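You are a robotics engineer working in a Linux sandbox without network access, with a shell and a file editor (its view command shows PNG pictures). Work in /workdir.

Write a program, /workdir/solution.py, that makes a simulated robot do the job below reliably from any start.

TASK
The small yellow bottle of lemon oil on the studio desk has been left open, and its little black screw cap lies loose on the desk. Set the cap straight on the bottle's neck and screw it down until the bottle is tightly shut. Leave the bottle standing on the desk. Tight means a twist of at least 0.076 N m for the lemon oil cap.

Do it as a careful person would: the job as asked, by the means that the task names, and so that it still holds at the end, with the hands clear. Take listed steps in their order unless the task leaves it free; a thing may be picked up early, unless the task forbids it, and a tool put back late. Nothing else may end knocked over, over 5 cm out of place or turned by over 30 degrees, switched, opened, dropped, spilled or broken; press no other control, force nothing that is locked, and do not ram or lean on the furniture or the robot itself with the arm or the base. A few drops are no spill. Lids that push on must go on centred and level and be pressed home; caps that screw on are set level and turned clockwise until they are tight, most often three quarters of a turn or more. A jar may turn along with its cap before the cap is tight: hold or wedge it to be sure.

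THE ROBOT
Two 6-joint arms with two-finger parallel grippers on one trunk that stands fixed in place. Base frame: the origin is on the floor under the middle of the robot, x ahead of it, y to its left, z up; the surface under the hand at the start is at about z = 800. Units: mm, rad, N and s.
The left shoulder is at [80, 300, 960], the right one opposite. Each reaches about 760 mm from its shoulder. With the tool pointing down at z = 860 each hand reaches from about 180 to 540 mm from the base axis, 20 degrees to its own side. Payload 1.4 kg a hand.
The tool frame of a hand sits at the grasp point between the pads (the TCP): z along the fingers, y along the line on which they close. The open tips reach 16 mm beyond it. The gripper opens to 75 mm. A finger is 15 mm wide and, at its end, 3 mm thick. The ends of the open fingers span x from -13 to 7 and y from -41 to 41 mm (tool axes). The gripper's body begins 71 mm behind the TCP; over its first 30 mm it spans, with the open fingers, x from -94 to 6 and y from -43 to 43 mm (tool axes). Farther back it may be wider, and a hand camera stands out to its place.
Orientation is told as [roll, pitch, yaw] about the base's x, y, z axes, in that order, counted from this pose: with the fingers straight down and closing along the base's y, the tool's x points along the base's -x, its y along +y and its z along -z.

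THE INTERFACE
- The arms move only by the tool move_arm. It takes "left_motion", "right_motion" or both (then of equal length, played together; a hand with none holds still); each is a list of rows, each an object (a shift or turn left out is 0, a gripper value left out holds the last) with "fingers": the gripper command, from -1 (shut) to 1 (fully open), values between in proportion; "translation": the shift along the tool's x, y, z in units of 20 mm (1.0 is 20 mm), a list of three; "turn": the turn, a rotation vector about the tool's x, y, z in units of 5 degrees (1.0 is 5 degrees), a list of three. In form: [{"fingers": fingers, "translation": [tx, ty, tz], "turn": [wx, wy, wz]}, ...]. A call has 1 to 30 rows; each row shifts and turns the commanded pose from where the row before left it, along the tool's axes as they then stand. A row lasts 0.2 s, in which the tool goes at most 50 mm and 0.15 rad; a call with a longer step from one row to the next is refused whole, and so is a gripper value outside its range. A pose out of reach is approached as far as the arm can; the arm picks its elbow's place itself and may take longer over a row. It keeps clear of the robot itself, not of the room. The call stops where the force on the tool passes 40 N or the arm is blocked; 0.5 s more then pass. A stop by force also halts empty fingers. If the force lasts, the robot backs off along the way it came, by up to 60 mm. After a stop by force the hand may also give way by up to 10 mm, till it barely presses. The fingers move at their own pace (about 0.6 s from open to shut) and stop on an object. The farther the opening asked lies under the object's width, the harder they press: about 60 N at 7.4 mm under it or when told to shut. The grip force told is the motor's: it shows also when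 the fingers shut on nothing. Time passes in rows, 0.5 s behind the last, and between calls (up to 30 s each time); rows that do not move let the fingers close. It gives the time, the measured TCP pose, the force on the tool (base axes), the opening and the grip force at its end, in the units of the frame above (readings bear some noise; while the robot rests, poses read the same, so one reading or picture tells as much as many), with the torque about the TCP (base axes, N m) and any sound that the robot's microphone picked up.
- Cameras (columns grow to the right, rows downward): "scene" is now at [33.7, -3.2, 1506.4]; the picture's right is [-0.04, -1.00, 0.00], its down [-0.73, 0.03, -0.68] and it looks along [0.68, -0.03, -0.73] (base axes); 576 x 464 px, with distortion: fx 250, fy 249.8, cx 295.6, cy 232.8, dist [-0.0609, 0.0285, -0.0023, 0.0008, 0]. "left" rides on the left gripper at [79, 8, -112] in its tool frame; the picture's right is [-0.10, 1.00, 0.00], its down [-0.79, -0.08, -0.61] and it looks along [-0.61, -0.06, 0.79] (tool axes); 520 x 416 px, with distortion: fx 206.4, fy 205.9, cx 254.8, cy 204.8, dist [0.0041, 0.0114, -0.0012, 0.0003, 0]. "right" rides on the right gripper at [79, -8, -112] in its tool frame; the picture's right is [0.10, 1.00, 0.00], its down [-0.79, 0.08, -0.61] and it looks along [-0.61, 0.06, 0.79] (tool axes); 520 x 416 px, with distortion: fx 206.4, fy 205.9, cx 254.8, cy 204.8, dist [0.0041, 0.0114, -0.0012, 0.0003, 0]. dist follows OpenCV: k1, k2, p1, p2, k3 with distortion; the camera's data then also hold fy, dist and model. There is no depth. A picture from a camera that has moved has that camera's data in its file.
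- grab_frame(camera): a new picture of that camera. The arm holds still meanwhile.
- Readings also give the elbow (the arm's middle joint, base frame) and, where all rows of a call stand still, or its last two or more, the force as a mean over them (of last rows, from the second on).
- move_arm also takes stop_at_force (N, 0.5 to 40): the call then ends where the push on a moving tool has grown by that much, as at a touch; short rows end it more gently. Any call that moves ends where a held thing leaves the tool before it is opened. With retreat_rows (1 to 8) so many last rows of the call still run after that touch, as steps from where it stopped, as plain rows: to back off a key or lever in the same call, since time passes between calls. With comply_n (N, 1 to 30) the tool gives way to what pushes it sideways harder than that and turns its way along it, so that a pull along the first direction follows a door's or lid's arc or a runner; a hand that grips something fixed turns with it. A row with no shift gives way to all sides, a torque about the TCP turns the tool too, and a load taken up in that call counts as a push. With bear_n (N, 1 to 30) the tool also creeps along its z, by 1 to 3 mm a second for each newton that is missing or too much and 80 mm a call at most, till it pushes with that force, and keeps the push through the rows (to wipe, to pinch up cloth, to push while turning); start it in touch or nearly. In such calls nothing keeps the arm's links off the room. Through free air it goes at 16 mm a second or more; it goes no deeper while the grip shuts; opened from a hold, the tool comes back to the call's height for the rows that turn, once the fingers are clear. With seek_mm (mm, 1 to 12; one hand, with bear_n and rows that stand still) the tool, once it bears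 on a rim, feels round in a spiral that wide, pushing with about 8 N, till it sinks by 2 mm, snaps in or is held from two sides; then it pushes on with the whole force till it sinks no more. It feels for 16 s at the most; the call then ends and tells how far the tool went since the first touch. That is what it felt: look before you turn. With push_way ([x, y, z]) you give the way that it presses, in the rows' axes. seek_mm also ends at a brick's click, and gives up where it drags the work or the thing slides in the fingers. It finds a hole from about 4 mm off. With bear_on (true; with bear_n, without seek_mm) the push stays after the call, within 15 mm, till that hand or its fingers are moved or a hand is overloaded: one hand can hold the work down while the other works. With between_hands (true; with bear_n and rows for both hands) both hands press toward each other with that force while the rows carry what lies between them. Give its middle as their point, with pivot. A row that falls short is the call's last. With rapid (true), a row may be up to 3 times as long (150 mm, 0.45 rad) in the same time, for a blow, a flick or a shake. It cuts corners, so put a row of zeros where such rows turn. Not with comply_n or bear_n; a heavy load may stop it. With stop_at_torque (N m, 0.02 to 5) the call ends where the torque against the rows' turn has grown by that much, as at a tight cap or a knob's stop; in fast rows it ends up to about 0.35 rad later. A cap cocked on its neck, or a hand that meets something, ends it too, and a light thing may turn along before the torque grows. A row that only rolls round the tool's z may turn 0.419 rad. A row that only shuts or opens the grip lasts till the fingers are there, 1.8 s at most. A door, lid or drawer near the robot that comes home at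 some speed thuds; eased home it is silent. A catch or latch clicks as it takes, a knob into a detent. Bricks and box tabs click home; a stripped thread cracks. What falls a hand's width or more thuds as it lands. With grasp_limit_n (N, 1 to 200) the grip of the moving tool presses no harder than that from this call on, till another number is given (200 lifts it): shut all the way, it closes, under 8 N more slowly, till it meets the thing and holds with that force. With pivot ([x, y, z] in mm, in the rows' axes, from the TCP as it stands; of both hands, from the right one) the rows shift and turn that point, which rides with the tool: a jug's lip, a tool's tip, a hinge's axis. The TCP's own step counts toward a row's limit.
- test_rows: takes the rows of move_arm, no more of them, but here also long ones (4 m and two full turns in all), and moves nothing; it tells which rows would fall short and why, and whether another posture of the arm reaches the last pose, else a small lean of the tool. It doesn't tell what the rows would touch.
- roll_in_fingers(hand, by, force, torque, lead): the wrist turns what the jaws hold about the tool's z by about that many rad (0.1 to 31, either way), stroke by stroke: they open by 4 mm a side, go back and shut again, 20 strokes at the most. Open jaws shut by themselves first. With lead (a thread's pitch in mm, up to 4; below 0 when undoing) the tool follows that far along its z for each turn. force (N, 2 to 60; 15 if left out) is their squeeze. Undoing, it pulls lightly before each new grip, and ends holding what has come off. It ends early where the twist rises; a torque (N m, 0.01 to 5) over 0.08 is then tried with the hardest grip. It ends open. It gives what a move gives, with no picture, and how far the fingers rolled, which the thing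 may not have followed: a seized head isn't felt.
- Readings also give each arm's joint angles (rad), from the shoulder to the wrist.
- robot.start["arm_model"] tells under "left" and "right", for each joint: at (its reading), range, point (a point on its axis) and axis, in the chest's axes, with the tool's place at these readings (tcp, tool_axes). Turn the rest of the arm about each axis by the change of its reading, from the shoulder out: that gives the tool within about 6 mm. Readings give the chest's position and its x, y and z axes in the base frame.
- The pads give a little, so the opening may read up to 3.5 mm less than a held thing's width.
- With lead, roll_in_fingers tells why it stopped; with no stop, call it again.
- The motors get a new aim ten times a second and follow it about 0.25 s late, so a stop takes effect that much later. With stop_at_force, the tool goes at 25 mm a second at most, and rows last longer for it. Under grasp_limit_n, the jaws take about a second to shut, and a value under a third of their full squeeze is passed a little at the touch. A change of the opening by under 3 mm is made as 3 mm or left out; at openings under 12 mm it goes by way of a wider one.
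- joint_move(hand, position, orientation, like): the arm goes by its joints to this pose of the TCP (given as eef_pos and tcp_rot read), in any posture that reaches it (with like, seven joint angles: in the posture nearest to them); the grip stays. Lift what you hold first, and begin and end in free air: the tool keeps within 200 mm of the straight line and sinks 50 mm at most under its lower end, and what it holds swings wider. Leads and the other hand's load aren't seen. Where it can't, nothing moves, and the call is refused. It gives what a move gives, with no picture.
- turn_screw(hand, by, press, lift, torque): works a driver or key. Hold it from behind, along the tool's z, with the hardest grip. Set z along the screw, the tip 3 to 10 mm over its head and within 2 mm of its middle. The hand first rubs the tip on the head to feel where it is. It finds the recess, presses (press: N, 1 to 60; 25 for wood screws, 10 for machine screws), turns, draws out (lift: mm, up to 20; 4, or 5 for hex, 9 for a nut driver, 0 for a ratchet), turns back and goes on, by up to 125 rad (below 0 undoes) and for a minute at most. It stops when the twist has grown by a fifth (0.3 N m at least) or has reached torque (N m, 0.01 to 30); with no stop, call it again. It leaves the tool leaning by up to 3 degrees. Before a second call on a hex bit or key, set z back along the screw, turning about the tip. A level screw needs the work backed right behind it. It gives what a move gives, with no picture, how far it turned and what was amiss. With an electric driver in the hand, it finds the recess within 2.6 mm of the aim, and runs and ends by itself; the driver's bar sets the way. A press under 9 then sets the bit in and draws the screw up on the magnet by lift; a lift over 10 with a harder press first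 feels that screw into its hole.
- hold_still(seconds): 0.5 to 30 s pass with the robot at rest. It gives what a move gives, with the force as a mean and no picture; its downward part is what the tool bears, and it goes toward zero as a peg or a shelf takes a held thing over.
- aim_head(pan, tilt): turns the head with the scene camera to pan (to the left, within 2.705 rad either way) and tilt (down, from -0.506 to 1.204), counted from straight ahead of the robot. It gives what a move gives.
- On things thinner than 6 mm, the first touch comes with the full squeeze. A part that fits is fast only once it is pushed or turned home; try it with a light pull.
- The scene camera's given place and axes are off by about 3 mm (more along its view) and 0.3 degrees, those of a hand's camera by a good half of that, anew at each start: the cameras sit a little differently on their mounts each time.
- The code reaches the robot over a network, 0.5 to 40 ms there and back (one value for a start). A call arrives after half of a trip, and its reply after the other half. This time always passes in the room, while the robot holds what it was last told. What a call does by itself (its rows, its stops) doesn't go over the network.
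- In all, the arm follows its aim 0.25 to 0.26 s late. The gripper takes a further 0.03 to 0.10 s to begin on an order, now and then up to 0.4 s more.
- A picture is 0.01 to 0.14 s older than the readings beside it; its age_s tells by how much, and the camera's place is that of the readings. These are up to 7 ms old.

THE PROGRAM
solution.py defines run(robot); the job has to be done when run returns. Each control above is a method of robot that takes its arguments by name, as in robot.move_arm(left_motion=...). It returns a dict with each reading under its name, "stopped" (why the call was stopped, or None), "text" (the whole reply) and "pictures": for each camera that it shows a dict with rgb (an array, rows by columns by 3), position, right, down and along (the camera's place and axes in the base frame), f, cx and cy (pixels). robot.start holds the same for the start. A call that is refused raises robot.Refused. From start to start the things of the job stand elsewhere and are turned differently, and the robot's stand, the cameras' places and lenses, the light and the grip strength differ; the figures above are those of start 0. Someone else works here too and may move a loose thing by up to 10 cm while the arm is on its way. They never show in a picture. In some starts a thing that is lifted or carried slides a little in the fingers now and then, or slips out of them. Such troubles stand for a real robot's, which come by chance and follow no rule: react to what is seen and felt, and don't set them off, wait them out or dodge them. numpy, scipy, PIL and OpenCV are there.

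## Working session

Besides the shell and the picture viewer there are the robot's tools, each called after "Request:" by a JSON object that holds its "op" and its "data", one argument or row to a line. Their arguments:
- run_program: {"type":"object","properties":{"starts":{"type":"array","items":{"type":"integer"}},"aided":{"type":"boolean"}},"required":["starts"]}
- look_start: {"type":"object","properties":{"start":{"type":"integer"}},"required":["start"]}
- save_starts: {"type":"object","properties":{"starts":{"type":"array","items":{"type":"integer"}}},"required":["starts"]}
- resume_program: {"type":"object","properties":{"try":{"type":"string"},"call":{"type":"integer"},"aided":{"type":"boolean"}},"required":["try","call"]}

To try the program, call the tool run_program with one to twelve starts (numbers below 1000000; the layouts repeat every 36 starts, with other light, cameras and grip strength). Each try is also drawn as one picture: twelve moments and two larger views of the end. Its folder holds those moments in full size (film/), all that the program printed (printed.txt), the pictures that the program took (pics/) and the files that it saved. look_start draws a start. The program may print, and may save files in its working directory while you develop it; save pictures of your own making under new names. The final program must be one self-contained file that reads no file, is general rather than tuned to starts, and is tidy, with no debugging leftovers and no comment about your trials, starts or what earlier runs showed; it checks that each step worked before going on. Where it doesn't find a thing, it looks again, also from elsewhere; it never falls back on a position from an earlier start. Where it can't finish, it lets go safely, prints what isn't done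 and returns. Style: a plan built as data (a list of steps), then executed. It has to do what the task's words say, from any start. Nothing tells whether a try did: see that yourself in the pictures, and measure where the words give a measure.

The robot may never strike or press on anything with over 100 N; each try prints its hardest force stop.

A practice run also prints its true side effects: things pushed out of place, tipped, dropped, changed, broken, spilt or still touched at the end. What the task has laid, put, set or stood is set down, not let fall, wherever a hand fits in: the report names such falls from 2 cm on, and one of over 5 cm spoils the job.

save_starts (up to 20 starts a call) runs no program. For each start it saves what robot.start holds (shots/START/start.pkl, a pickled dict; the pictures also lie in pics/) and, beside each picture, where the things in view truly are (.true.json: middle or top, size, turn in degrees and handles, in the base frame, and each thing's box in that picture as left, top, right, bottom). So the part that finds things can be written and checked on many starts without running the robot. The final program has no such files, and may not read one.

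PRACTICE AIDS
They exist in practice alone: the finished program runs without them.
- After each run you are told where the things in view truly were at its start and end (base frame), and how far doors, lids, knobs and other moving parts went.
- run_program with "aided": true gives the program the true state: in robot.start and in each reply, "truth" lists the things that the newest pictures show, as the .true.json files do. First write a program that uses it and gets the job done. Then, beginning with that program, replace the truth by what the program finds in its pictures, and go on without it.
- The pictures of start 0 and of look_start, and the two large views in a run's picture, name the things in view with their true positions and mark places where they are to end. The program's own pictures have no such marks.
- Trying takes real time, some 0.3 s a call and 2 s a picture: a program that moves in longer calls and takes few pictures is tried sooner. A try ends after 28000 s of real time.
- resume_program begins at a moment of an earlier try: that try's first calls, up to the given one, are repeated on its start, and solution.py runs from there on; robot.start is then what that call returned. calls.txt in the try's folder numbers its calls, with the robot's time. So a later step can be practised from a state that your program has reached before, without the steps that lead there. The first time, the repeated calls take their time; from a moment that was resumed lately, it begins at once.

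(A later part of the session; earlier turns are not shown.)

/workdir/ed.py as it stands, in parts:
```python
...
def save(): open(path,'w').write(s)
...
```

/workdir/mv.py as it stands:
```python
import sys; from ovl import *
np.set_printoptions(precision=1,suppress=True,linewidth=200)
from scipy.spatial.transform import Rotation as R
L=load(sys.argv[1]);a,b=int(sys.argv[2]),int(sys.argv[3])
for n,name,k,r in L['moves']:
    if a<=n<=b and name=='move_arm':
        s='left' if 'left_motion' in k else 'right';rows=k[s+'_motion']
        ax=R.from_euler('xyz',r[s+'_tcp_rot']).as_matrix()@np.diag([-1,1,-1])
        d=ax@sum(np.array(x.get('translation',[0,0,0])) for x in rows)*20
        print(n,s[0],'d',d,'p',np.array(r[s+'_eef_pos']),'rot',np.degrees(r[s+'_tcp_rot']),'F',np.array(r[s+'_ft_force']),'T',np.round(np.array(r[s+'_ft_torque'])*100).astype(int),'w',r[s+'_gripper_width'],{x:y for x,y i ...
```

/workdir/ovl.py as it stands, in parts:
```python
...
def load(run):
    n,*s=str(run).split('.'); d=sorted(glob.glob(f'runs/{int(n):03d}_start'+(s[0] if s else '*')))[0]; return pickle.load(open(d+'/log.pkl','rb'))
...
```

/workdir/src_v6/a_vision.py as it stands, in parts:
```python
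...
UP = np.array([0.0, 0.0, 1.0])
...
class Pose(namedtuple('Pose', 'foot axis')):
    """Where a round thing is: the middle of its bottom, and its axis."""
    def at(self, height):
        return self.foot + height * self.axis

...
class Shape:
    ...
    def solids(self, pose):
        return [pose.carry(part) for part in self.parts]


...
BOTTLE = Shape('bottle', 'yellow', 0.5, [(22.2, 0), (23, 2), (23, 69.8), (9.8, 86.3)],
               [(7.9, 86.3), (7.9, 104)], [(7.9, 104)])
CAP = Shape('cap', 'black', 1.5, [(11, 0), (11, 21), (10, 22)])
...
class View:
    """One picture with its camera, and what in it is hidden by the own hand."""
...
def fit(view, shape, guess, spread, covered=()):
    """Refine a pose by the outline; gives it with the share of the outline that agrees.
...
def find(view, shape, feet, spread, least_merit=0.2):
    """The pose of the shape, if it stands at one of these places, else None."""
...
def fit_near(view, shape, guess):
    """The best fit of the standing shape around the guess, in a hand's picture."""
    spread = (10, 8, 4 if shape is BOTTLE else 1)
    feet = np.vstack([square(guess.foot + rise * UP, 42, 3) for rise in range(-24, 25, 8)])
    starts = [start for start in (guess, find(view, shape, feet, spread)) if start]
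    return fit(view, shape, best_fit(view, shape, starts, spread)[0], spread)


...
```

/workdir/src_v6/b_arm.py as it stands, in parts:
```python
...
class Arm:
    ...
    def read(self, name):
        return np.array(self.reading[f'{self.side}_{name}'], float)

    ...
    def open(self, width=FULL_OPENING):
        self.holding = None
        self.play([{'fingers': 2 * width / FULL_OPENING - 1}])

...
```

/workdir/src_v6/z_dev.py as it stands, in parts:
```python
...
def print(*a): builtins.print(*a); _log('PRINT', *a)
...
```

Request:
{"op": "resume_program", "data": {
  "try": "042_start192",
  "call": 10
}}

```text
start 192: the program ran to its end; ended at 10 s after 0 calls; force stops 0; side effects: none; picture: runs/046_start192/film.png
truly, at the start (base frame, mm): lemon oil bottle middle [530.0, -104.0, 852.0], turned -3.0 degrees; headphones middle [421.0, 345.0, 842.0], turned -70.0 degrees; microphone boom middle [415.0, -355.0, 1027.0], turned to -0.0 degrees (shut -5.0, open 45.0); left control key middle [267.0, 236.0, 678.0], slid to -0.0 (shut 0.0, open 2.0); left alt key middle [267.0, 207.0, 678.0], slid to -0.0 (shut 0.0, open 2.0); function key middle [267.0, 182.0, 678.0], slid to -0.0 (shut 0.0, open 2.0); headphone lead middle [395.0, 523.0, 808.0]; lemon oil cap middle [430.0, 90.0, 811.0], turned -90.0 degrees; right arrow key middle [267.0, -91.0, 678.0], slid to -0.0 (shut 0.0, open 2.0); down arrow key middle [267.0, -72.0, 678.0], slid to -0.0 (shut 0.0, open 2.0); gate pedal footswitch middle [566.0, -192.0, 847.0], slid to -0.0 (shut 0.0, open 4.0); space bar middle [267.0, 110.0, 678.0], slid to -0.0 (shut 0.0, open 2.0); left arrow key middle [267.0, -52.0, 678.0], slid to -0.0 (shut 0.0, open 2.0); gate pedal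 middle [600.0, -195.0, 820.0], turned -95.0 degrees; computer keyboard middle [309.0, 70.0, 667.0], turned -90.0 degrees; chorus pedal footswitch middle [596.0, -117.0, 847.0], slid to -0.0 (shut 0.0, open 4.0)
truly, at the end (base frame, mm): lemon oil bottle middle [530.0, -104.0, 852.0], turned -3.0 degrees; headphones middle [421.0, 345.0, 842.0], turned -70.0 degrees; microphone boom middle [415.0, -356.0, 1027.0], turned to -0.1 degrees (shut -5.0, open 45.0); lemon oil cap middle [430.0, 90.0, 811.0], turned -90.0 degrees; left control key middle [267.0, 236.0, 678.0], slid to -0.0 (shut 0.0, open 2.0); left alt key middle [267.0, 207.0, 678.0], slid to -0.0 (shut 0.0, open 2.0); function key middle [267.0, 182.0, 678.0], slid to -0.0 (shut 0.0, open 2.0); right arrow key middle [267.0, -91.0, 678.0], slid to -0.0 (shut 0.0, open 2.0); gate pedal footswitch middle [566.0, -192.0, 847.0], slid to -0.0 (shut 0.0, open 4.0); down arrow key middle [267.0, -72.0, 678.0], slid to -0.0 (shut 0.0, open 2.0); space bar middle [267.0, 110.0, 678.0], slid to -0.0 (shut 0.0, open 2.0); headphone lead middle [395.0, 523.0, 808.0]; left arrow key middle [267.0, -52.0, 678.0], slid to -0.0 (shut 0.0, open 2.0); computer keyboard middle [309.0, 70.0, 667.0], turned -90.0 degrees; gate pedal middle [600.0, -195.0, 820.0], turned -95.0 degrees; right alt key middle [267.0, 34.0, 678.0], slid to -0.0 (shut 0.0, open 2.0)
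truly, parts that move: microphone boom turns from -5 (shut) to 45 (open) degrees: -0 at the start, -0.1 to -0 on the way, -0.1 at the end; left control key slides from 0 (shut) to 2 (open) mm: -0 at the start, -0 to -0 on the way, -0 at the end; left alt key slides from 0 (shut) to 2 (open) mm: -0 at the start, -0 to -0 on the way, -0 at the end; function key slides from 0 (shut) to 2 (open) mm: -0 at the start, -0 to -0 on the way, -0 at the end; right arrow key slides from 0 (shut) to 2 (open) mm: -0 at the start, -0 to -0 on the way, -0 at the end; down arrow key slides from 0 (shut) to 2 (open) mm: -0 at the start, -0 to -0 on the way, -0 at the end; gate pedal footswitch slides from 0 (shut) to 4 (open) mm: -0 at the start, -0 to -0 on the way, -0 at the end; space bar slides from 0 (shut) to 2 (open) mm: -0 at the start, -0 to -0 on the way, -0 at the end
{'right_eef_pos': [272.9, -250.2, 943.8], 'right_tcp_rot': [0.007, -0.016, 0.227], 'right_ft_force': [-3.2, -1.0, -0.7], 'right_ft_torque': [-0.02, -0.03, 0.0], 'right_gripper_width': 75.0, 'right_gripper_force': 0.0, 'right_joint angles': [0.225, -0.038, 0.0, 2.005, 1.161, 1.564, 0.0], 'right_elbow': [69.0, -298.1, 1224.3]}
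```

Request:
{"op": "resume_program", "data": {
  "try": "042_start192",
  "call": 22
}}

```text
start 192: the program ran to its end; ended at 23 s after 0 calls; force stops 0; side effects: none; picture: runs/047_start192/film.png
truly, at the start (base frame, mm): lemon oil bottle middle [530.0, -104.0, 852.0], turned -3.0 degrees; headphones middle [421.0, 345.0, 842.0], turned -70.0 degrees; microphone boom middle [415.0, -355.0, 1027.0], turned to -0.0 degrees (shut -5.0, open 45.0); left control key middle [267.0, 236.0, 678.0], slid to -0.0 (shut 0.0, open 2.0); left alt key middle [267.0, 207.0, 678.0], slid to -0.0 (shut 0.0, open 2.0); function key middle [267.0, 182.0, 678.0], slid to -0.0 (shut 0.0, open 2.0); headphone lead middle [395.0, 523.0, 808.0]; lemon oil cap middle [430.0, 90.0, 811.0], turned -90.0 degrees; right arrow key middle [267.0, -91.0, 678.0], slid to -0.0 (shut 0.0, open 2.0); down arrow key middle [267.0, -72.0, 678.0], slid to -0.0 (shut 0.0, open 2.0); gate pedal footswitch middle [566.0, -192.0, 847.0], slid to -0.0 (shut 0.0, open 4.0); space bar middle [267.0, 110.0, 678.0], slid to -0.0 (shut 0.0, open 2.0); left arrow key middle [267.0, -52.0, 678.0], slid to -0.0 (shut 0.0, open 2.0); gate pedal middle [600.0, -195.0, 820.0], turned -95.0 degrees; computer keyboard middle [309.0, 70.0, 667.0], turned -90.0 degrees; chorus pedal footswitch middle [596.0, -117.0, 847.0], slid to -0.0 (shut 0.0, open 4.0)
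truly, at the end (base frame, mm): lemon oil bottle middle [530.0, -104.0, 852.0], turned -3.0 degrees; chorus pedal footswitch middle [596.0, -117.0, 847.0], slid to -0.0 (shut 0.0, open 4.0); gate pedal footswitch middle [566.0, -192.0, 847.0], slid to -0.0 (shut 0.0, open 4.0); gate pedal middle [600.0, -195.0, 820.0], turned -95.0 degrees; chorus pedal middle [630.0, -115.0, 820.0], turned -86.0 degrees; pick box lid middle [620.0, -35.0, 849.0], turned -78.0 degrees; gate pedal level knob middle [635.0, -183.0, 848.0], turned to 108.0 degrees (shut 0.0, open 270.0); pick box middle [620.0, -35.0, 823.0], turned -78.0 degrees; gate pedal depth knob middle [633.0, -213.0, 848.0], turned to 108.0 degrees (shut 0.0, open 270.0); chorus pedal level knob middle [663.0, -98.0, 848.0], turned to 108.0 degrees (shut 0.0, open 270.0); chorus pedal depth knob middle [665.0, -128.0, 848.0], turned to 108.0 degrees (shut 0.0, open 270.0); headphones middle [421.0, 345.0, 842.0], turned -70.0 degrees; preamp power switch middle [632.0, -290.0, 911.0], turned to 38.0 degrees (shut 0.0, open 38.0); compressor power switch middle [632.0, -290.0, 835.0], turned to -0.0 degrees (shut 0.0, open 38.0); lemon oil cap middle [430.0, 90.0, 811.0], turned -90.0 degrees; keyboard tray middle [500.0, -12.0, 649.0], slid to 0.0 (shut 0.0, open 260.0)
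truly, parts that move: microphone boom turns from -5 (shut) to 45 (open) degrees: -0 at the start, -0.1 to -0 on the way, -0.1 at the end; left control key slides from 0 (shut) to 2 (open) mm: -0 at the start, -0 to -0 on the way, -0 at the end; left alt key slides from 0 (shut) to 2 (open) mm: -0 at the start, -0 to -0 on the way, -0 at the end; function key slides from 0 (shut) to 2 (open) mm: -0 at the start, -0 to -0 on the way, -0 at the end; right arrow key slides from 0 (shut) to 2 (open) mm: -0 at the start, -0 to -0 on the way, -0 at the end; down arrow key slides from 0 (shut) to 2 (open) mm: -0 at the start, -0 to -0 on the way, -0 at the end; gate pedal footswitch slides from 0 (shut) to 4 (open) mm: -0 at the start, -0 to -0 on the way, -0 at the end; space bar slides from 0 (shut) to 2 (open) mm: -0 at the start, -0 to -0 on the way, -0 at the end
{'right_eef_pos': [506.0, -111.9, 884.2], 'right_tcp_rot': [-0.031, -1.0, 0.424], 'right_ft_force': [0.7, -0.2, 1.3], 'right_ft_torque': [0.04, 0.05, 0.01], 'right_gripper_width': 75.0, 'right_gripper_force': 0.0, 'right_joint angles': [0.405, 0.344, 0.0, 2.143, -0.344, 1.587, -0.01], 'right_elbow': [159.9, -257.0, 1209.0]}
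```

```bash
cd /workdir; python mv.py 043.192 1 60 | cut -c1-150
```

```text
1 l d [-10.   -0.2   0. ] p [295.1 302.8 884.2] rot [0.3 0.3 0.5] F [ 5.8 -0.1  0.5] T [1 5 2] w 75.0 
2 r d [-23.7  -8.8   0.1] p [ 276.4 -253.3  884. ] rot [-0.1  0.2 12. ] F [4.1 0.2 0.9] T [-5  4 -5] w 75.0 
3 l d [-19.3  -0.2  65.9] p [273.2 302.7 946.4] rot [0.3 0.6 0.5] F [-0.2 -0.7 -1.8] T [ 2 -2  1] w 75.0 
4 l d [-2.  -0.1 13.4] p [275.8 301.9 964.1] rot [  0.  -10.3   0.6] F [ 1.7  0.5 -0.6] T [ 7  1 -4] w 75.0 
5 l d [ 10.1 -44.2  -5.8] p [288.6 261.2 959.5] rot [-0.1 -0.4 -9.6] F [-4.8  1.9 -2.9] T [-5 -7  3] w 75.0 
6 r d [-14.5  -3.1  51.1] p [ 258.3 -257.3  931.7] rot [-0.2  0.7 12.2] F [-2.  -1.8 -3. ] T [ 3 -7 -8] w 75.0 
7 r d [-1.9 -0.4 13.1] p [ 260.7 -255.7  949.2] rot [  0.2 -10.4  12.6] F [ 4.2 -0.3  2.4] T [-4  8 -1] w 75.0 
8 r d [13.1  5.  -6. ] p [ 271.5 -250.7  943.6] rot [ 0.1 -0.5 13.1] F [-4.  -0.7 -0.3] T [ 2 -3 -3] w 75.0 
11 r d [0. 0. 0.] p [ 271.9 -250.6  943.7] rot [ 0.1 -0.6 13.1] F [-3.1 -0.9 -1.6] T [ 5 -1  2] w 75.0 
12 r d [21.2 53.2 12.6] p [ 302.8 -199.1  950.7] rot [  0.2 -15.9  22.3] F [4.8 1.7 1.6] T [-3  6 -7] w 75.0 
13 r d [173.1  76.   62.5] p [ 482.4 -119.2  949.2] rot [ -0.2 -49.9  23.2] F [-4.1 -1.9 -0.5] T [-4  9  2] w 75.0 
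14 r d [  6.2  -0.4 -11.1] p [ 488.5 -118.1  940.2] rot [ -0.2 -50.1  23.1] F [-2.5 -1.  -0.6] T [-3  5 -4] w 75.0 
16 r d [0. 0. 0.] p [ 488.5 -118.1  940.3] rot [ -0.2 -50.1  23.1] F [-2.7 -0.8  0.5] T [-3  8 -1] w 75.0 
18 r d [ 25.9  12.  -52.6] p [ 515.8 -107.3  892.6] rot [ -1.3 -56.   24. ] F [-1.5 -0.1  2.5] T [ 0  9 -3] w 75.0 
19 r d [-3.1 -0.2 -6.9] p [ 513.5 -108.   884.8] rot [ -1.8 -55.5  24.2] F [-0.7 -1.3  1.1] T [ 0 -6  8] w 75.0 
20 r d [-1.7  0.3  0.9] p [ 510.2 -108.3  881.7] rot [ -2.2 -54.5  24.5] F [-4.9 -2.7  0.7] T [ 9 -9 -3] w 75.0 
21 r d [0.3 0.5 4. ] p [ 509.5 -107.8  881.8] rot [ -1.8 -54.5  24.5] F [-0.5 -1.7 -0.6] T [ 4 -5 -3] w 75.0 
22 r d [0.7 0.2 3.9] p [ 509.  -108.3  881.4] rot [ -2.3 -54.2  24.6] F [ 1.9  0.8 -2.7] T [-2  1  1] w 75.0 
23 r d [1.  0.5 4.3] p [ 508.6 -107.6  882.2] rot [ -2.3 -54.   24.7] F [ 0.4 -0.4 -2.2] T [ 4 -4  0] w 75.0 
24 r d [1.2 0.  3.5] p [ 510.9 -107.1  887.5] rot [ -2.4 -54.9  24.9] F [ 4.3  1.2 -1.9] T [-5 10 -9] w 75.0 
25 r d [-0.2 -0.2 -1.8] p [ 511.2 -107.1  887.6] rot [ -2.4 -55.   24.8] F [ 2.2  0.7 -1.2] T [-1  2  0] w 75.0 
26 r d [-0.3 -0.2 -1.9] p [ 513.  -106.3  889.3] rot [ -2.4 -55.5  24.8] F [ 2.5  0.6 -0.1] T [-5  7 -4] w 75.0 
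27 r d [-1.4 -0.7 -3.6] p [ 512.4 -106.2  888.6] rot [ -2.1 -55.6  24.6] F [ 1.6  0.  -2.6] T [ 6  0 -1] w 75.0 
28 r d [-1.1 -0.8 -2.9] p [ 512.2 -106.9  887.6] rot [ -2.1 -55.5  24.5] F [1.6 2.  0.2] T [-3  0 -3] w 75.0 
29 r d [0. 0. 0.] p [ 512.1 -106.9  887.6] rot [ -2.1 -55.5  24.5] F [1.7 0.8 1.2] T [-4  2 -4] w 75.0 
31 r d [ 25.7  14.3 -39.1] p [536.6 -93.3 851.3] rot [ -3.2 -49.3  25.2] F [-3.8 -1.7  1.1] T [ 2 -3  0] w 75.0 
32 r d [ 2.   1.2 -0.8] p [537.1 -93.2 848.9] rot [ -3.6 -49.1  25.3] F [-5.2 -3.4  0.1] T [ 4 -2  1] w 75.0 
33 r d [1.7 1.1 1.6] p [541.1 -91.3 851.4] rot [ -3.6 -49.5  25.4] F [-4.3 -2.6  1.7] T [ 5 -3  1] w 75.0 
34 r d [-0.7 -0.  -0.9] p [540.9 -90.2 851.6] rot [ -3.6 -49.6  25.5] F [-3.2 -2.3  0.6] T [-2  0 -2] w 75.0 
35 r d [-0.6 -0.7 -1.1] p [541.  -90.8 851.6] rot [ -3.6 -49.6  25.4] F [1.4 0.1 0.2] T [1 8 3] w 75.0 
36 r d [-0.6 -0.3 -1.1] p [539.9 -90.9 850. ] rot [ -4.2 -49.2  26.2] F [-3.4 -2.5 -1.2] T [10 -7  4] w 75.0 
37 r d [0. 0. 0.] p [539.8 -91.3 848.6] rot [ -4.3 -48.9  26.1] F [-3.2 -0.8  1.3] T [ 2 -8 -1] w 42.0 {'grasp_limit_n': 30}
38 r d [0. 0. 4.] p [539.8 -92.2 849.3] rot [ -4.3 -48.8  26.1] F [-1.1 -0.9 -3. ] T [  3 -14  -2] w 42.0 
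39 r d [0.  0.5 4. ] p [539.1 -91.5 849.3] rot [ -4.4 -48.4  26.2] F [ 2.4  0.1 -1.5] T [ 7 -7  2] w 42.0 
40 r d [0.4 0.1 4. ] p [538.9 -91.8 849.5] rot [ -4.3 -48.2  26.1] F [ 0.4  0.4 -2. ] T [ 4 -9  4] w 42.0 
41 r d [0.5 0.3 4. ] p [537.9 -92.3 850. ] rot [ -4.3 -48.   26.1] F [ 3.6  1.5 -3.1] T [ 1 -6  6] w 42.0 
42 r d [1.  0.5 4. ] p [537.5 -92.6 850.4] rot [ -4.5 -47.8  26.4] F [ 1.9  1.1 -2.7] T [ 3 -6 -7] w 42.0 
43 r d [1.1 0.6 4. ] p [536.8 -93.  854.1] rot [ -4.4 -47.9  26.3] F [ 1.7  0.2 -2.7] T [ 2 -6 -2] w 42.0 
44 r d [1.5 0.8 4. ] p [537.2 -92.9 855.5] rot [ -4.3 -48.1  26.1] F [ 0.4  0.2 -3.1] T [ 2 -8  0] w 42.0 
45 r d [1.3 0.8 4. ] p [537.9 -92.4 859.4] rot [ -4.3 -48.4  26.1] F [ 0.2  0.  -3.8] T [  1 -11   0] w 42.0 
46 r d [-28.5  19.9  -0.9] p [512.4 -70.4 861.7] rot [ -3.7 -49.6  29.5] F [ 6.6  2.2 -3.6] T [ -4   2 -14] w 42.0 
47 r d [-30.8  18.8  -3. ] p [482.  -50.4 858.6] rot [ -3.8 -48.9  33.4] F [ 4.9  2.1 -2.4] T [-3  6  1] w 42.0 
48 r d [-28.1  20.   -0.1] p [455.9 -29.7 859.2] rot [ -4.  -49.   37.3] F [ 4.3  2.2 -2.6] T [-4  3 -1] w 42.0 
49 r d [-29.9  20.   -0.5] p [426.9  -8.7 857.3] rot [ -3.7 -48.6  41.3] F [ 5.1  4.1 -2.3] T [-4 10 -6] w 42.0 
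50 r d [-28.5  20.2   1.3] p [400.8  13.7 859.3] rot [ -3.6 -48.7  45.3] F [ 2.5  2.6 -2.7] T [-1  4  1] w 42.0 
51 r d [-30.1  18.7  -0.6] p [371.1  31.7 858.2] rot [ -3.2 -48.3  49.3] F [ 4.3  3.1 -2.6] T [ 1 -3  5] w 42.0 
52 r d [ 0.3  1.1 -4. ] p [372.   32.2 858.5] rot [ -3.3 -48.6  49.3] F [1.2 0.7 0.1] T [-4  1  2] w 42.0 
53 r d [-0.2  0.8 -4. ] p [372.2  34.6 859.7] rot [ -3.3 -49.2  49.4] F [ 0.1 -1.4  2.1] T [-3  6  2] w 42.0 
54 r d [-0.3 -0.4 -4. ] p [371.5  34.4 855.3] rot [ -3.4 -49.1  49.5] F [-3.1 -4.1 -0.5] T [ 7 -5  4] w 42.0 
55 r d [ 0.  -0.3 -4. ] p [370.2  33.8 851.1] rot [ -3.3 -48.5  49.5] F [ 0.5 -0.4 -0.7] T [-3 -1  6] w 42.0 
56 r d [ 0.7  0.  -4. ] p [372.5  35.3 850.7] rot [ -3.3 -49.1  49.4] F [-1.9 -2.4  1.1] T [-7  2 -3] w 42.0 
57 r d [-0.5 -0.7 -4. ] p [373.5  36.5 850.6] rot [ -3.3 -49.3  49.4] F [-2.9 -3.4  1.4] T [ 4 -8 -6] w 42.0 
58 r d [-0.9 -1.3 -4. ] p [374.9  37.8 850.5] rot [ -3.3 -49.8  49.4] F [0.  0.1 5.2] T [-20  15   0] w 42.0 
59 r d [-1.7 -2.  -4. ] p [374.8  38.  850.3] rot [ -3.4 -49.7  49.5] F [-5.5 -3.3  3.6] T [-2  0 -8] w 42.0 
60 r d [ 5.9  6.3 11.7] p [375.8  37.1 851. ] rot [ -3.3 -49.5  49.3] F [-1.4 -1.3  2.5] T [-14   4  -2] w 42.0 
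```

Request:
{"op": "resume_program", "data": {
  "try": "042_start192",
  "call": 7
}}

```text
start 192: the program ran to its end; ended at 8 s after 0 calls; force stops 0; side effects: none; picture: runs/048_start192/film.png
truly, at the start (base frame, mm): lemon oil bottle middle [530.0, -104.0, 852.0], turned -3.0 degrees; headphones middle [421.0, 345.0, 842.0], turned -70.0 degrees; microphone boom middle [415.0, -355.0, 1027.0], turned to -0.0 degrees (shut -5.0, open 45.0); left control key middle [267.0, 236.0, 678.0], slid to -0.0 (shut 0.0, open 2.0); left alt key middle [267.0, 207.0, 678.0], slid to -0.0 (shut 0.0, open 2.0); function key middle [267.0, 182.0, 678.0], slid to -0.0 (shut 0.0, open 2.0); headphone lead middle [395.0, 523.0, 808.0]; lemon oil cap middle [430.0, 90.0, 811.0], turned -90.0 degrees; right arrow key middle [267.0, -91.0, 678.0], slid to -0.0 (shut 0.0, open 2.0); down arrow key middle [267.0, -72.0, 678.0], slid to -0.0 (shut 0.0, open 2.0); gate pedal footswitch middle [566.0, -192.0, 847.0], slid to -0.0 (shut 0.0, open 4.0); space bar middle [267.0, 110.0, 678.0], slid to -0.0 (shut 0.0, open 2.0); left arrow key middle [267.0, -52.0, 678.0], slid to -0.0 (shut 0.0, open 2.0); gate pedal middle [600.0, -195.0, 820.0], turned -95.0 degrees; computer keyboard middle [309.0, 70.0, 667.0], turned -90.0 degrees; chorus pedal footswitch middle [596.0, -117.0, 847.0], slid to -0.0 (shut 0.0, open 4.0)
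truly, at the end (base frame, mm): lemon oil bottle middle [530.0, -104.0, 852.0], turned -3.0 degrees; headphones middle [421.0, 345.0, 842.0], turned -70.0 degrees; microphone boom middle [415.0, -356.0, 1027.0], turned to -0.1 degrees (shut -5.0, open 45.0); lemon oil cap middle [430.0, 90.0, 811.0], turned -90.0 degrees; left control key middle [267.0, 236.0, 678.0], slid to -0.0 (shut 0.0, open 2.0); left alt key middle [267.0, 207.0, 678.0], slid to -0.0 (shut 0.0, open 2.0); function key middle [267.0, 182.0, 678.0], slid to -0.0 (shut 0.0, open 2.0); right arrow key middle [267.0, -91.0, 678.0], slid to -0.0 (shut 0.0, open 2.0); space bar middle [267.0, 110.0, 678.0], slid to -0.0 (shut 0.0, open 2.0); headphone lead middle [395.0, 523.0, 808.0]; down arrow key middle [267.0, -72.0, 678.0], slid to -0.0 (shut 0.0, open 2.0); gate pedal footswitch middle [566.0, -192.0, 847.0], slid to -0.0 (shut 0.0, open 4.0); left arrow key middle [267.0, -52.0, 678.0], slid to -0.0 (shut 0.0, open 2.0); computer keyboard middle [309.0, 70.0, 667.0], turned -90.0 degrees; right alt key middle [267.0, 34.0, 678.0], slid to -0.0 (shut 0.0, open 2.0); monitor controller mono switch middle [632.0, 355.0, 868.0], turned to -0.0 degrees (shut 0.0, open 38.0)
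truly, parts that move: microphone boom turns from -5 (shut) to 45 (open) degrees: -0 at the start, -0.1 to -0 on the way, -0.1 at the end; left control key slides from 0 (shut) to 2 (open) mm: -0 at the start, -0 to -0 on the way, -0 at the end; left alt key slides from 0 (shut) to 2 (open) mm: -0 at the start, -0 to -0 on the way, -0 at the end; function key slides from 0 (shut) to 2 (open) mm: -0 at the start, -0 to -0 on the way, -0 at the end; right arrow key slides from 0 (shut) to 2 (open) mm: -0 at the start, -0 to -0 on the way, -0 at the end; down arrow key slides from 0 (shut) to 2 (open) mm: -0 at the start, -0 to -0 on the way, -0 at the end; gate pedal footswitch slides from 0 (shut) to 4 (open) mm: -0 at the start, -0 to -0 on the way, -0 at the end; space bar slides from 0 (shut) to 2 (open) mm: -0 at the start, -0 to -0 on the way, -0 at the end
{'right_eef_pos': [260.3, -256.3, 949.5], 'right_tcp_rot': [-0.004, -0.175, 0.215], 'right_ft_force': [2.3, -0.2, 2.4], 'right_ft_torque': [-0.03, 0.04, 0.03], 'right_gripper_width': 75.0, 'right_gripper_force': 0.0, 'right_joint angles': [0.216, -0.248, 0.0, 2.147, 1.068, 1.574, 0.002], 'right_elbow': [16.0, -310.1, 1216.3]}
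```

```bash
cd /workdir; python - <<'E'
import json,glob,pickle,numpy as np
seen={}
for f in sorted(glob.glob('shots/*/pics/*scene*.true.json')):
    d=json.load(open(f)); d=d if isinstance(d,list) else d.get('things',d)
    for t in d:
        if t['name']=='microphone boom':
            s=f.split('/')[1]; st=pickle.load(open(f'shots/{s}/start.pkl','rb'))
            seen.setdefault(tuple(np.round(t['centre'])),[]).append((int(s),[round(x) for x in st['right_eef_pos']]))
            last=t
for k,v in seen.items(): print(k,v[:3],[x[0] for x in v])
print(last); print(st['arm_model']['right'])
E
grep -h "microphone boom turns" -r runs/*/printed.txt | head -2; ls runs/046_start192/film
```

```text
(np.float64(515.0), np.float64(-455.0), np.float64(1027.0)) [(0, [397, -297, 884]), (27, [399, -300, 884]), (31, [398, -303, 884])] [0, 27, 31]
(np.float64(465.0), np.float64(-455.0), np.float64(1027.0)) [(1, [399, -300, 886]), (10, [399, -300, 886]), (18, [398, -299, 885])] [1, 10, 18]
(np.float64(465.0), np.float64(-405.0), np.float64(1027.0)) [(11, [304, -300, 885]), (14, [306, -300, 884]), (15, [307, -300, 884])] [11, 14, 15, 16, 17, 29, 32, 34, 35, 5, 8]
(np.float64(415.0), np.float64(-355.0), np.float64(1027.0)) [(12, [299, -245, 885])] [12]
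(np.float64(415.0), np.float64(-405.0), np.float64(1027.0)) [(13, [386, -223, 883]), (19, [388, -222, 885]), (2, [388, -222, 885])] [13, 19, 2, 22, 25, 26, 28, 3, 4]
(np.float64(515.0), np.float64(-405.0), np.float64(1027.0)) [(20, [306, -300, 884]), (30, [306, -298, 884]), (7, [307, -300, 884])] [20, 30, 7]
(np.float64(465.0), np.float64(-355.0), np.float64(1027.0)) [(21, [303, -300, 884]), (24, [306, -300, 884]), (33, [306, -298, 884])] [21, 24, 33, 9]
(np.float64(515.0), np.float64(-355.0), np.float64(1027.0)) [(23, [308, -299, 885]), (6, [308, -300, 884])] [23, 6]
{'name': 'microphone boom', 'centre': [465.0, -355.0, 1027.0], 'handles': [[430.0, -450.0, 1142.0]], 'moves': 'turns', 'axis': [0.94, -0.34, 0.0], 'pivot': [388.0, -567.0, 1150.0], 'now': -0.0, 'shut_open': [-5.0, 45.0], 'box': [401, 183, 594, 260]}
{'at': [0.00436, 0.13928, 0.0, 2.06542, 0.93375, 1.57673, -0.00384], 'range': [[-2.58309, 3.01942], [-1.53589, 2.05949], [0.0, 0.0], [0.03491, 3.05433], [-1.53589, 1.53589], [0.03491, 3.10669], [-2.05949, 2.05949]], 'point': [[60.0, -300.0, -40.9], [80.0, -299.9, 0.0], [80.0, -299.9, 0.0], [116.6, -299.7, 261.4], [349.6, -298.7, 164.7], [389.3, -298.5, 90.8], [349.9, -298.9, 55.4]], 'axis': [[0.0, 0.0, 1.0], [-0.0044, 1.0, 0.0], [0.0, 0.0, 0.0], [-0.0044, 1.0, 0.0], [-0.0044, 1.0, 0.0], [-1.0, -0.0044, -0.0031], [0.0031, -0.006, -1.0]], 'slides': [False, False, False, False, False, False, False], 'tcp': [306.3, -300.1, -75.8], 'tool_axes': [[-1.0, -0.0083, -0.003], [-0.0083, 0.9999, -0.006], [0.0031, -0.006, -1.0]]}
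00_0s.png
01_0s.png
02_5s.png
03_5s.png
04_5s.png
05_5s.png
06_10s.png
07_10s.png
08_10s.png
09_10s.png
10_10s.png
11_10s.png
```

Request:
{"op": "resume_program", "data": {
  "try": "042_start192",
  "call": 2
}}

```text
start 192: the program ran to its end; ended at 2 s after 0 calls; force stops 0; side effects: none; picture: runs/049_start192/film.png
truly, at the start (base frame, mm): lemon oil bottle middle [530.0, -104.0, 852.0], turned -3.0 degrees; headphones middle [421.0, 345.0, 842.0], turned -70.0 degrees; microphone boom middle [415.0, -355.0, 1027.0], turned to -0.0 degrees (shut -5.0, open 45.0); left control key middle [267.0, 236.0, 678.0], slid to -0.0 (shut 0.0, open 2.0); left alt key middle [267.0, 207.0, 678.0], slid to -0.0 (shut 0.0, open 2.0); function key middle [267.0, 182.0, 678.0], slid to -0.0 (shut 0.0, open 2.0); headphone lead middle [395.0, 523.0, 808.0]; lemon oil cap middle [430.0, 90.0, 811.0], turned -90.0 degrees; right arrow key middle [267.0, -91.0, 678.0], slid to -0.0 (shut 0.0, open 2.0); down arrow key middle [267.0, -72.0, 678.0], slid to -0.0 (shut 0.0, open 2.0); gate pedal footswitch middle [566.0, -192.0, 847.0], slid to -0.0 (shut 0.0, open 4.0); space bar middle [267.0, 110.0, 678.0], slid to -0.0 (shut 0.0, open 2.0); left arrow key middle [267.0, -52.0, 678.0], slid to -0.0 (shut 0.0, open 2.0); gate pedal middle [600.0, -195.0, 820.0], turned -95.0 degrees; computer keyboard middle [309.0, 70.0, 667.0], turned -90.0 degrees; chorus pedal footswitch middle [596.0, -117.0, 847.0], slid to -0.0 (shut 0.0, open 4.0)
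truly, at the end (base frame, mm): lemon oil bottle middle [530.0, -104.0, 852.0], turned -3.0 degrees; headphones middle [421.0, 345.0, 842.0], turned -70.0 degrees; left control key middle [267.0, 236.0, 678.0], slid to -0.0 (shut 0.0, open 2.0); microphone boom middle [415.0, -356.0, 1027.0], turned to -0.1 degrees (shut -5.0, open 45.0); left alt key middle [267.0, 207.0, 678.0], slid to -0.0 (shut 0.0, open 2.0); function key middle [267.0, 182.0, 678.0], slid to -0.0 (shut 0.0, open 2.0); headphone lead middle [395.0, 523.0, 808.0]; lemon oil cap middle [430.0, 90.0, 811.0], turned -90.0 degrees; right arrow key middle [267.0, -91.0, 678.0], slid to -0.0 (shut 0.0, open 2.0); down arrow key middle [267.0, -72.0, 678.0], slid to -0.0 (shut 0.0, open 2.0); space bar middle [267.0, 110.0, 678.0], slid to -0.0 (shut 0.0, open 2.0); left arrow key middle [267.0, -52.0, 678.0], slid to -0.0 (shut 0.0, open 2.0); gate pedal footswitch middle [566.0, -192.0, 847.0], slid to -0.0 (shut 0.0, open 4.0); computer keyboard middle [309.0, 70.0, 667.0], turned -90.0 degrees; right control key middle [267.0, 4.0, 678.0], slid to -0.0 (shut 0.0, open 2.0); gate pedal middle [600.0, -195.0, 820.0], turned -95.0 degrees
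truly, parts that move: microphone boom turns from -5 (shut) to 45 (open) degrees: -0 at the start, -0.1 to -0 on the way, -0.1 at the end; left control key slides from 0 (shut) to 2 (open) mm: -0 at the start, -0 to -0 on the way, -0 at the end; left alt key slides from 0 (shut) to 2 (open) mm: -0 at the start, -0 to -0 on the way, -0 at the end; function key slides from 0 (shut) to 2 (open) mm: -0 at the start, -0 to -0 on the way, -0 at the end; right arrow key slides from 0 (shut) to 2 (open) mm: -0 at the start, -0 to -0 on the way, -0 at the end; down arrow key slides from 0 (shut) to 2 (open) mm: -0 at the start, -0 to -0 on the way, -0 at the end; gate pedal footswitch slides from 0 (shut) to 4 (open) mm: -0 at the start, -0 to -0 on the way, -0 at the end; space bar slides from 0 (shut) to 2 (open) mm: -0 at the start, -0 to -0 on the way, -0 at the end
{'right_eef_pos': [276.1, -253.8, 883.6], 'right_tcp_rot': [-0.002, 0.002, 0.216], 'right_ft_force': [3.6, 0.7, 1.1], 'right_ft_torque': [-0.05, 0.02, -0.07], 'right_gripper_width': 75.0, 'right_gripper_force': 0.0, 'right_joint angles': [0.213, 0.052, 0.0, 2.166, 0.927, 1.573, -0.003], 'right_elbow': [93.0, -293.1, 1224.3]}
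```

```bash
cd /workdir; ls shots/12/pics; python - <<'E'
from PIL import Image
a=[Image.open(f'shots/12/pics/000_{n}.png').convert('RGB') for n in ('scene','right','left')]
W=sum(i.width for i in a); im=Image.new('RGB',(W,464)); x=0
for i in a: im.paste(i,(x,0)); x+=i.width
im.save('pics/o.png')
E
```

```text
000_left.json
000_left.png
000_left.true.json
000_right.json
000_right.png
000_right.true.json
000_scene.json
000_scene.png
000_scene.true.json
```

View /workdir/pics/o.png

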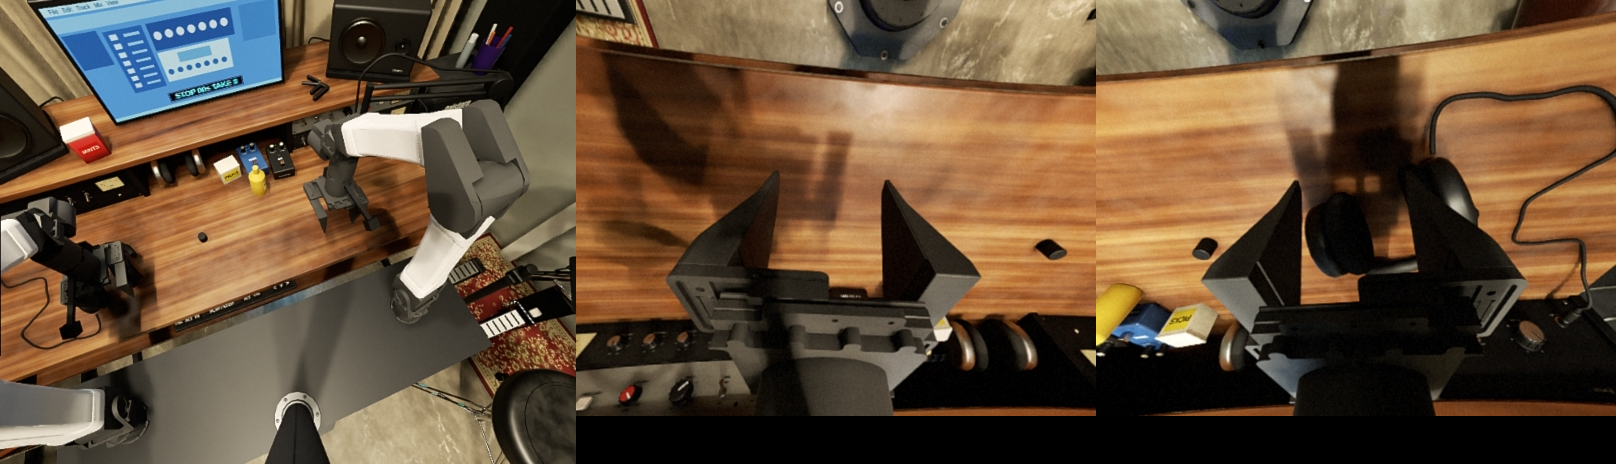

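Request:
{"op": "resume_program", "data": {
  "try": "042_start192",
  "call": 1
}}

```text
start 192: the program ran to its end; ended at 1 s after 0 calls; force stops 0; side effects: none; picture: runs/050_start192/film.png
truly, at the start (base frame, mm): lemon oil bottle middle [530.0, -104.0, 852.0], turned -3.0 degrees; headphones middle [421.0, 345.0, 842.0], turned -70.0 degrees; microphone boom middle [415.0, -355.0, 1027.0], turned to -0.0 degrees (shut -5.0, open 45.0); left control key middle [267.0, 236.0, 678.0], slid to -0.0 (shut 0.0, open 2.0); left alt key middle [267.0, 207.0, 678.0], slid to -0.0 (shut 0.0, open 2.0); function key middle [267.0, 182.0, 678.0], slid to -0.0 (shut 0.0, open 2.0); headphone lead middle [395.0, 523.0, 808.0]; lemon oil cap middle [430.0, 90.0, 811.0], turned -90.0 degrees; right arrow key middle [267.0, -91.0, 678.0], slid to -0.0 (shut 0.0, open 2.0); down arrow key middle [267.0, -72.0, 678.0], slid to -0.0 (shut 0.0, open 2.0); gate pedal footswitch middle [566.0, -192.0, 847.0], slid to -0.0 (shut 0.0, open 4.0); space bar middle [267.0, 110.0, 678.0], slid to -0.0 (shut 0.0, open 2.0); left arrow key middle [267.0, -52.0, 678.0], slid to -0.0 (shut 0.0, open 2.0); gate pedal middle [600.0, -195.0, 820.0], turned -95.0 degrees; computer keyboard middle [309.0, 70.0, 667.0], turned -90.0 degrees; chorus pedal footswitch middle [596.0, -117.0, 847.0], slid to -0.0 (shut 0.0, open 4.0)
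truly, at the end (base frame, mm): lemon oil bottle middle [530.0, -104.0, 852.0], turned -3.0 degrees; headphones middle [421.0, 345.0, 842.0], turned -70.0 degrees; microphone boom middle [415.0, -355.0, 1027.0], turned to -0.0 degrees (shut -5.0, open 45.0); left control key middle [267.0, 236.0, 678.0], slid to -0.0 (shut 0.0, open 2.0); left alt key middle [267.0, 207.0, 678.0], slid to -0.0 (shut 0.0, open 2.0); function key middle [267.0, 182.0, 678.0], slid to -0.0 (shut 0.0, open 2.0); headphone lead middle [395.0, 523.0, 808.0]; right arrow key middle [267.0, -91.0, 678.0], slid to -0.0 (shut 0.0, open 2.0); lemon oil cap middle [430.0, 90.0, 811.0], turned -90.0 degrees; down arrow key middle [267.0, -72.0, 678.0], slid to -0.0 (shut 0.0, open 2.0); gate pedal footswitch middle [566.0, -192.0, 847.0], slid to -0.0 (shut 0.0, open 4.0); space bar middle [267.0, 110.0, 678.0], slid to -0.0 (shut 0.0, open 2.0); left arrow key middle [267.0, -52.0, 678.0], slid to -0.0 (shut 0.0, open 2.0); gate pedal middle [600.0, -195.0, 820.0], turned -95.0 degrees; computer keyboard middle [309.0, 70.0, 667.0], turned -90.0 degrees; chorus pedal footswitch middle [596.0, -117.0, 847.0], slid to -0.0 (shut 0.0, open 4.0)
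truly, parts that move: microphone boom turns from -5 (shut) to 45 (open) degrees: -0 at the start, -0 to -0 on the way, -0 at the end; left control key slides from 0 (shut) to 2 (open) mm: -0 at the start, -0 to -0 on the way, -0 at the end; left alt key slides from 0 (shut) to 2 (open) mm: -0 at the start, -0 to -0 on the way, -0 at the end; function key slides from 0 (shut) to 2 (open) mm: -0 at the start, -0 to -0 on the way, -0 at the end; right arrow key slides from 0 (shut) to 2 (open) mm: -0 at the start, -0 to -0 on the way, -0 at the end; down arrow key slides from 0 (shut) to 2 (open) mm: -0 at the start, -0 to -0 on the way, -0 at the end; gate pedal footswitch slides from 0 (shut) to 4 (open) mm: -0 at the start, -0 to -0 on the way, -0 at the end; space bar slides from 0 (shut) to 2 (open) mm: -0 at the start, -0 to -0 on the way, -0 at the end
{'right_eef_pos': [299.4, -246.1, 884.4], 'right_tcp_rot': [-0.005, -0.005, 0.0], 'right_ft_force': [0.4, -0.4, -0.3], 'right_ft_torque': [-0.02, -0.01, -0.01], 'right_gripper_width': 75.0, 'right_gripper_force': 0.1, 'right_joint angles': [0.192, 0.133, 0.0, 2.073, 0.932, 1.578, 0.19], 'right_elbow': [114.0, -289.9, 1222.0]}
```

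```bash
cd /workdir; python - <<'E'
from PIL import Image
d='runs/042_start192/pics/'
a=[Image.open(d+n).convert('RGB') for n in ('610_scene.png','612_right.png','616_right.png')]
W=sum(i.width for i in a); im=Image.new('RGB',(W,464)); x=0
for i in a: im.paste(i,(x,0)); x+=i.width
im.save('pics/o.png')
E
cat runs/042_start192/pics/616_right.json; cat runs/042_start192/pics/612_right.json;  cat runs/042_start192/pics/637_right.json
```

```text
{"position": [370.0, -148.6, 874.6], "right": [-0.491, 0.8671, -0.0848], "down": [-0.1282, 0.0244, 0.9914], "along": [0.8617, 0.4976, 0.0991], "f": 206.4, "cx": 254.8, "cy": 204.8, "fy": 205.9, "dist": [0.0041, 0.0114, -0.0012, 0.0003, 0], "model": "radial", "age_s": 0.037}{"position": [350.6, -160.4, 944.1], "right": [-0.4991, 0.8631, -0.0771], "down": [-0.0261, 0.0739, 0.9969], "along": [0.8661, 0.4996, -0.0143], "f": 206.4, "cx": 254.8, "cy": 204.8, "fy": 205.9, "dist": [0.0041, 0.0114, -0.0012, 0.0003, 0], "model": "radial", "age_s": 0.042}{"position": [372.0, -148.5, 877.3], "right": [-0.4946, 0.8652, -0.0823], "down": [-0.1164, 0.0279, 0.9928], "along": [0.8613, 0.5007, 0.0869], "f": 206.4, "cx": 254.8, "cy": 204.8, "fy": 205.9, "dist": [0.0041, 0.0114, -0.0012, 0.0003, 0], "model": "radial", "age_s": 0.027}
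```

View /workdir/pics/o.png

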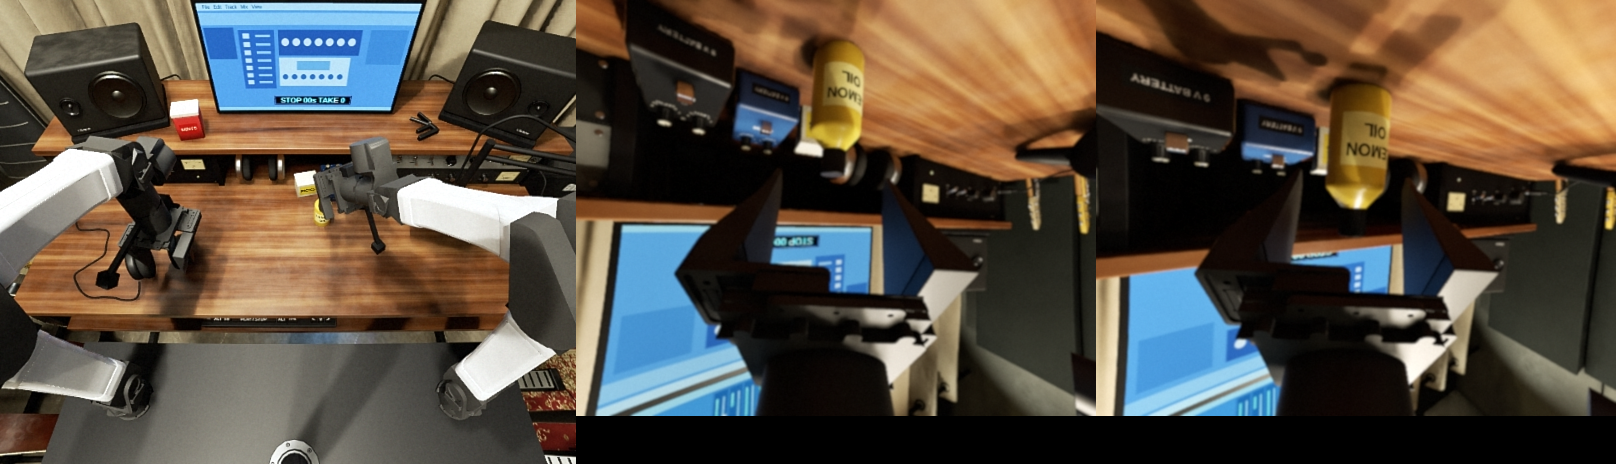

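```bash
cd /workdir; cat ovl.py | head -30; python - <<'E'
import glob,re
for d in sorted(glob.glob('runs/03[0-5]_*'))[-30:]+['runs/043_start192']:
    try: t=open(d+'/log.txt').read()
    except: continue
    i=t.find('== stand the bottle back')
    if i<0: continue
    t=t[i:]; t=t[:t.find('grip @')]
    out=[]
    for blk in re.split(r'\n pic',t):
        if re.match(r'\d+ @\d+ right',blk): out.append(re.findall(r' q(\S+)',blk)[-1])
    print(d[5:],out,end='; ')
E
```

```text
import pickle,sys,glob
sys.path.insert(0,'src')
from a_vision import *
def load(run):
    n,*s=str(run).split('.'); d=sorted(glob.glob(f'runs/{int(n):03d}_start'+(s[0] if s else '*')))[0]; return pickle.load(open(d+'/log.pkl','rb'))
def view_of(L,F):
    v=View(L['pics'][F['pic']][1]);v.origin,v.axes=F['origin'],F['axes'];v.hidden=np.unpackbits(F['hidden']).reshape(v.hidden.shape);return v
def tile(L,i,size=400,refit=False,span=None,marks=True):
    F=L['fits'][i];v=view_of(L,F);sh=BOTTLE if F['shape']=='bottle' else CAP;pose=Pose(*F['pose']);q=F['q']
    if refit: pose,q=fit(v,sh,Pose(*F['guess']),F['spread'],F['covered'])
    al=v.project(np.vstack(sh.solids(pose)));m=(al.min(0)+al.max(0))/2;k=size/(span or (np.ptp(al,axis=0).max()+24))
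    sg=1 if L['pics'][F['pic']][0]=='scene' else -1
    M=np.array([[sg*k,0,size/2-sg*k*m[0]],[0,sg*k,size/2-sg*k*m[1]]]);im=cv2.warpAffine(v.rgb.astype(np.uint8),M,(size,size),flags=cv2.INTER_CUBIC)
    hid=v.hidden|v.mask(F['covered'],2)
    if marks:
        cs,_=cv2.findContours(cv2.warpAffine(hid*255,M,(size,size))//128,cv2.RETR_LIST,cv2.CHAIN_APPROX_NONE);cv2.drawContours(im,cs,-1,(0,160,0),1)
        P,N,I=outline(v,sh,pose,hid);uv=v.project(pose.carry(P));o,c=find_edges(v,sh,uv,N,I,2)
        for p in uv: cv2.circle(im,tuple(np.round(M@np.r_[p,1]).astype(int)),1,(0,120,255),-1)
        for p,w in zip(uv+o[:,None]*N,c):
            if w>.1: cv2.circle(im,tuple(np.round(M@np.r_[p,1]).astype(int)),1,(255,0,0),-1)
    cv2.putText(im,f'{i} q{q:.2f}',(3,14),0,.5,(255,0,255),1);return im
def sheet(T,n=4):
    T=T+[T[0]*0]*(-len(T)%n) if len(T)>n else T
    cv2.imwrite('pics/o.png',np.vstack([np.hstack(T[k:k+n]) for k in range(0,len(T),n)])[...,::-1])
if __name__=='__main__':
    T=[]
    for a in sys.argv[1:]:
        run,idx,*o=a.split(':');L=load(run);o=o[0] if o else ''
        T+=[tile(L,int(i),refit='r' in o,span=400 if 'w' in o else None,marks='n' not in o) for i in idx.split(',')]
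    sheet(T)
032_start25 ['0.74', '0.70']; 032_start26 ['0.71', '0.56']; 032_start37 ['0.69', '0.57']; 033_start22 ['0.14', '0.12', '0.11', '0.15', '0.14', '0.15', '0.10', '0.13']; 033_start28 ['0.69', '0.71']; 033_start29 ['0.72', '0.69']; 033_start32 ['0.79', '0.71']; 033_start33 ['0.74', '0.70']; 033_start34 ['0.73', '0.70']; 033_start35 ['0.78', '0.71']; 033_start41 ['0.72', '0.63']; 033_start47 ['0.77', '0.67']; 033_start60 ['0.70', '0.58']; 034_start22 ['0.76', '0.72']; 034_start24 ['0.70', '0.60']; 034_start31 ['0.70', '0.60']; 035_start102 ['0.75', '0.68']; 035_start72 ['0.67', '0.45']; 035_start73 ['0.72', '0.64']; 035_start76 ['0.69', '0.61']; 035_start77 ['0.72', '0.65']; 035_start79 ['0.74', '0.69']; 035_start82 ['0.71', '0.69']; 035_start84 ['0.70', '0.64']; 035_start85 ['0.66', '0.56']; 035_start90 ['0.70', '0.67']; 035_start93 ['0.73', '0.64']; 035_start99 ['0.68', '0.68']; 043_start192 ['0.69', '0.61']; 
```

```bash
cd /workdir; cat > e13.py <<'E'
import json,sys; sys.path.insert(0,'src')
from a_vision import *
from PIL import Image
np.set_printoptions(precision=1,suppress=True)
d='runs/042_start192/pics/'
for n in ('612','616','633','637'):
    p=json.load(open(d+n+'_right.json')); p['rgb']=np.array(Image.open(d+n+'_right.png').convert('RGB'))
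    v=View(p)
    pose,q=fit_near(v,BOTTLE,Pose(np.array([515,-70,810.]),UP))
    pose,q=fit_near(v,BOTTLE,pose)
    p2,q2=fit(v,BOTTLE,pose,(10,8,4),CAP.solids(Pose(pose.at(86),pose.axis)))
    print(n,pose.foot,np.degrees(pose.axis[:2]),round(q,2),'| covered',p2.foot,np.degrees(p2.axis[:2]),round(q2,2))
E
python e13.py
```

```text
612 [519.7 -65.4 807.4] [-7.2 -3.5] 0.63 | covered [519.5 -65.4 807.5] [-7.1 -3.6] 0.74
616 [514.2 -63.6 808.1] [-0.9 -0.4] 0.45 | covered [514.2 -63.6 808.1] [-1.  -0.5] 0.54
633 [520.7 -65.2 807.6] [-6.3 -3.4] 0.58 | covered [520.8 -65.2 807.7] [-6.8 -3.7] 0.71
637 [547.3 -37.7 806.7] [-2.5 -0.3] 0.55 | covered [547.4 -37.8 806.6] [-2.5 -0.1] 0.65
```

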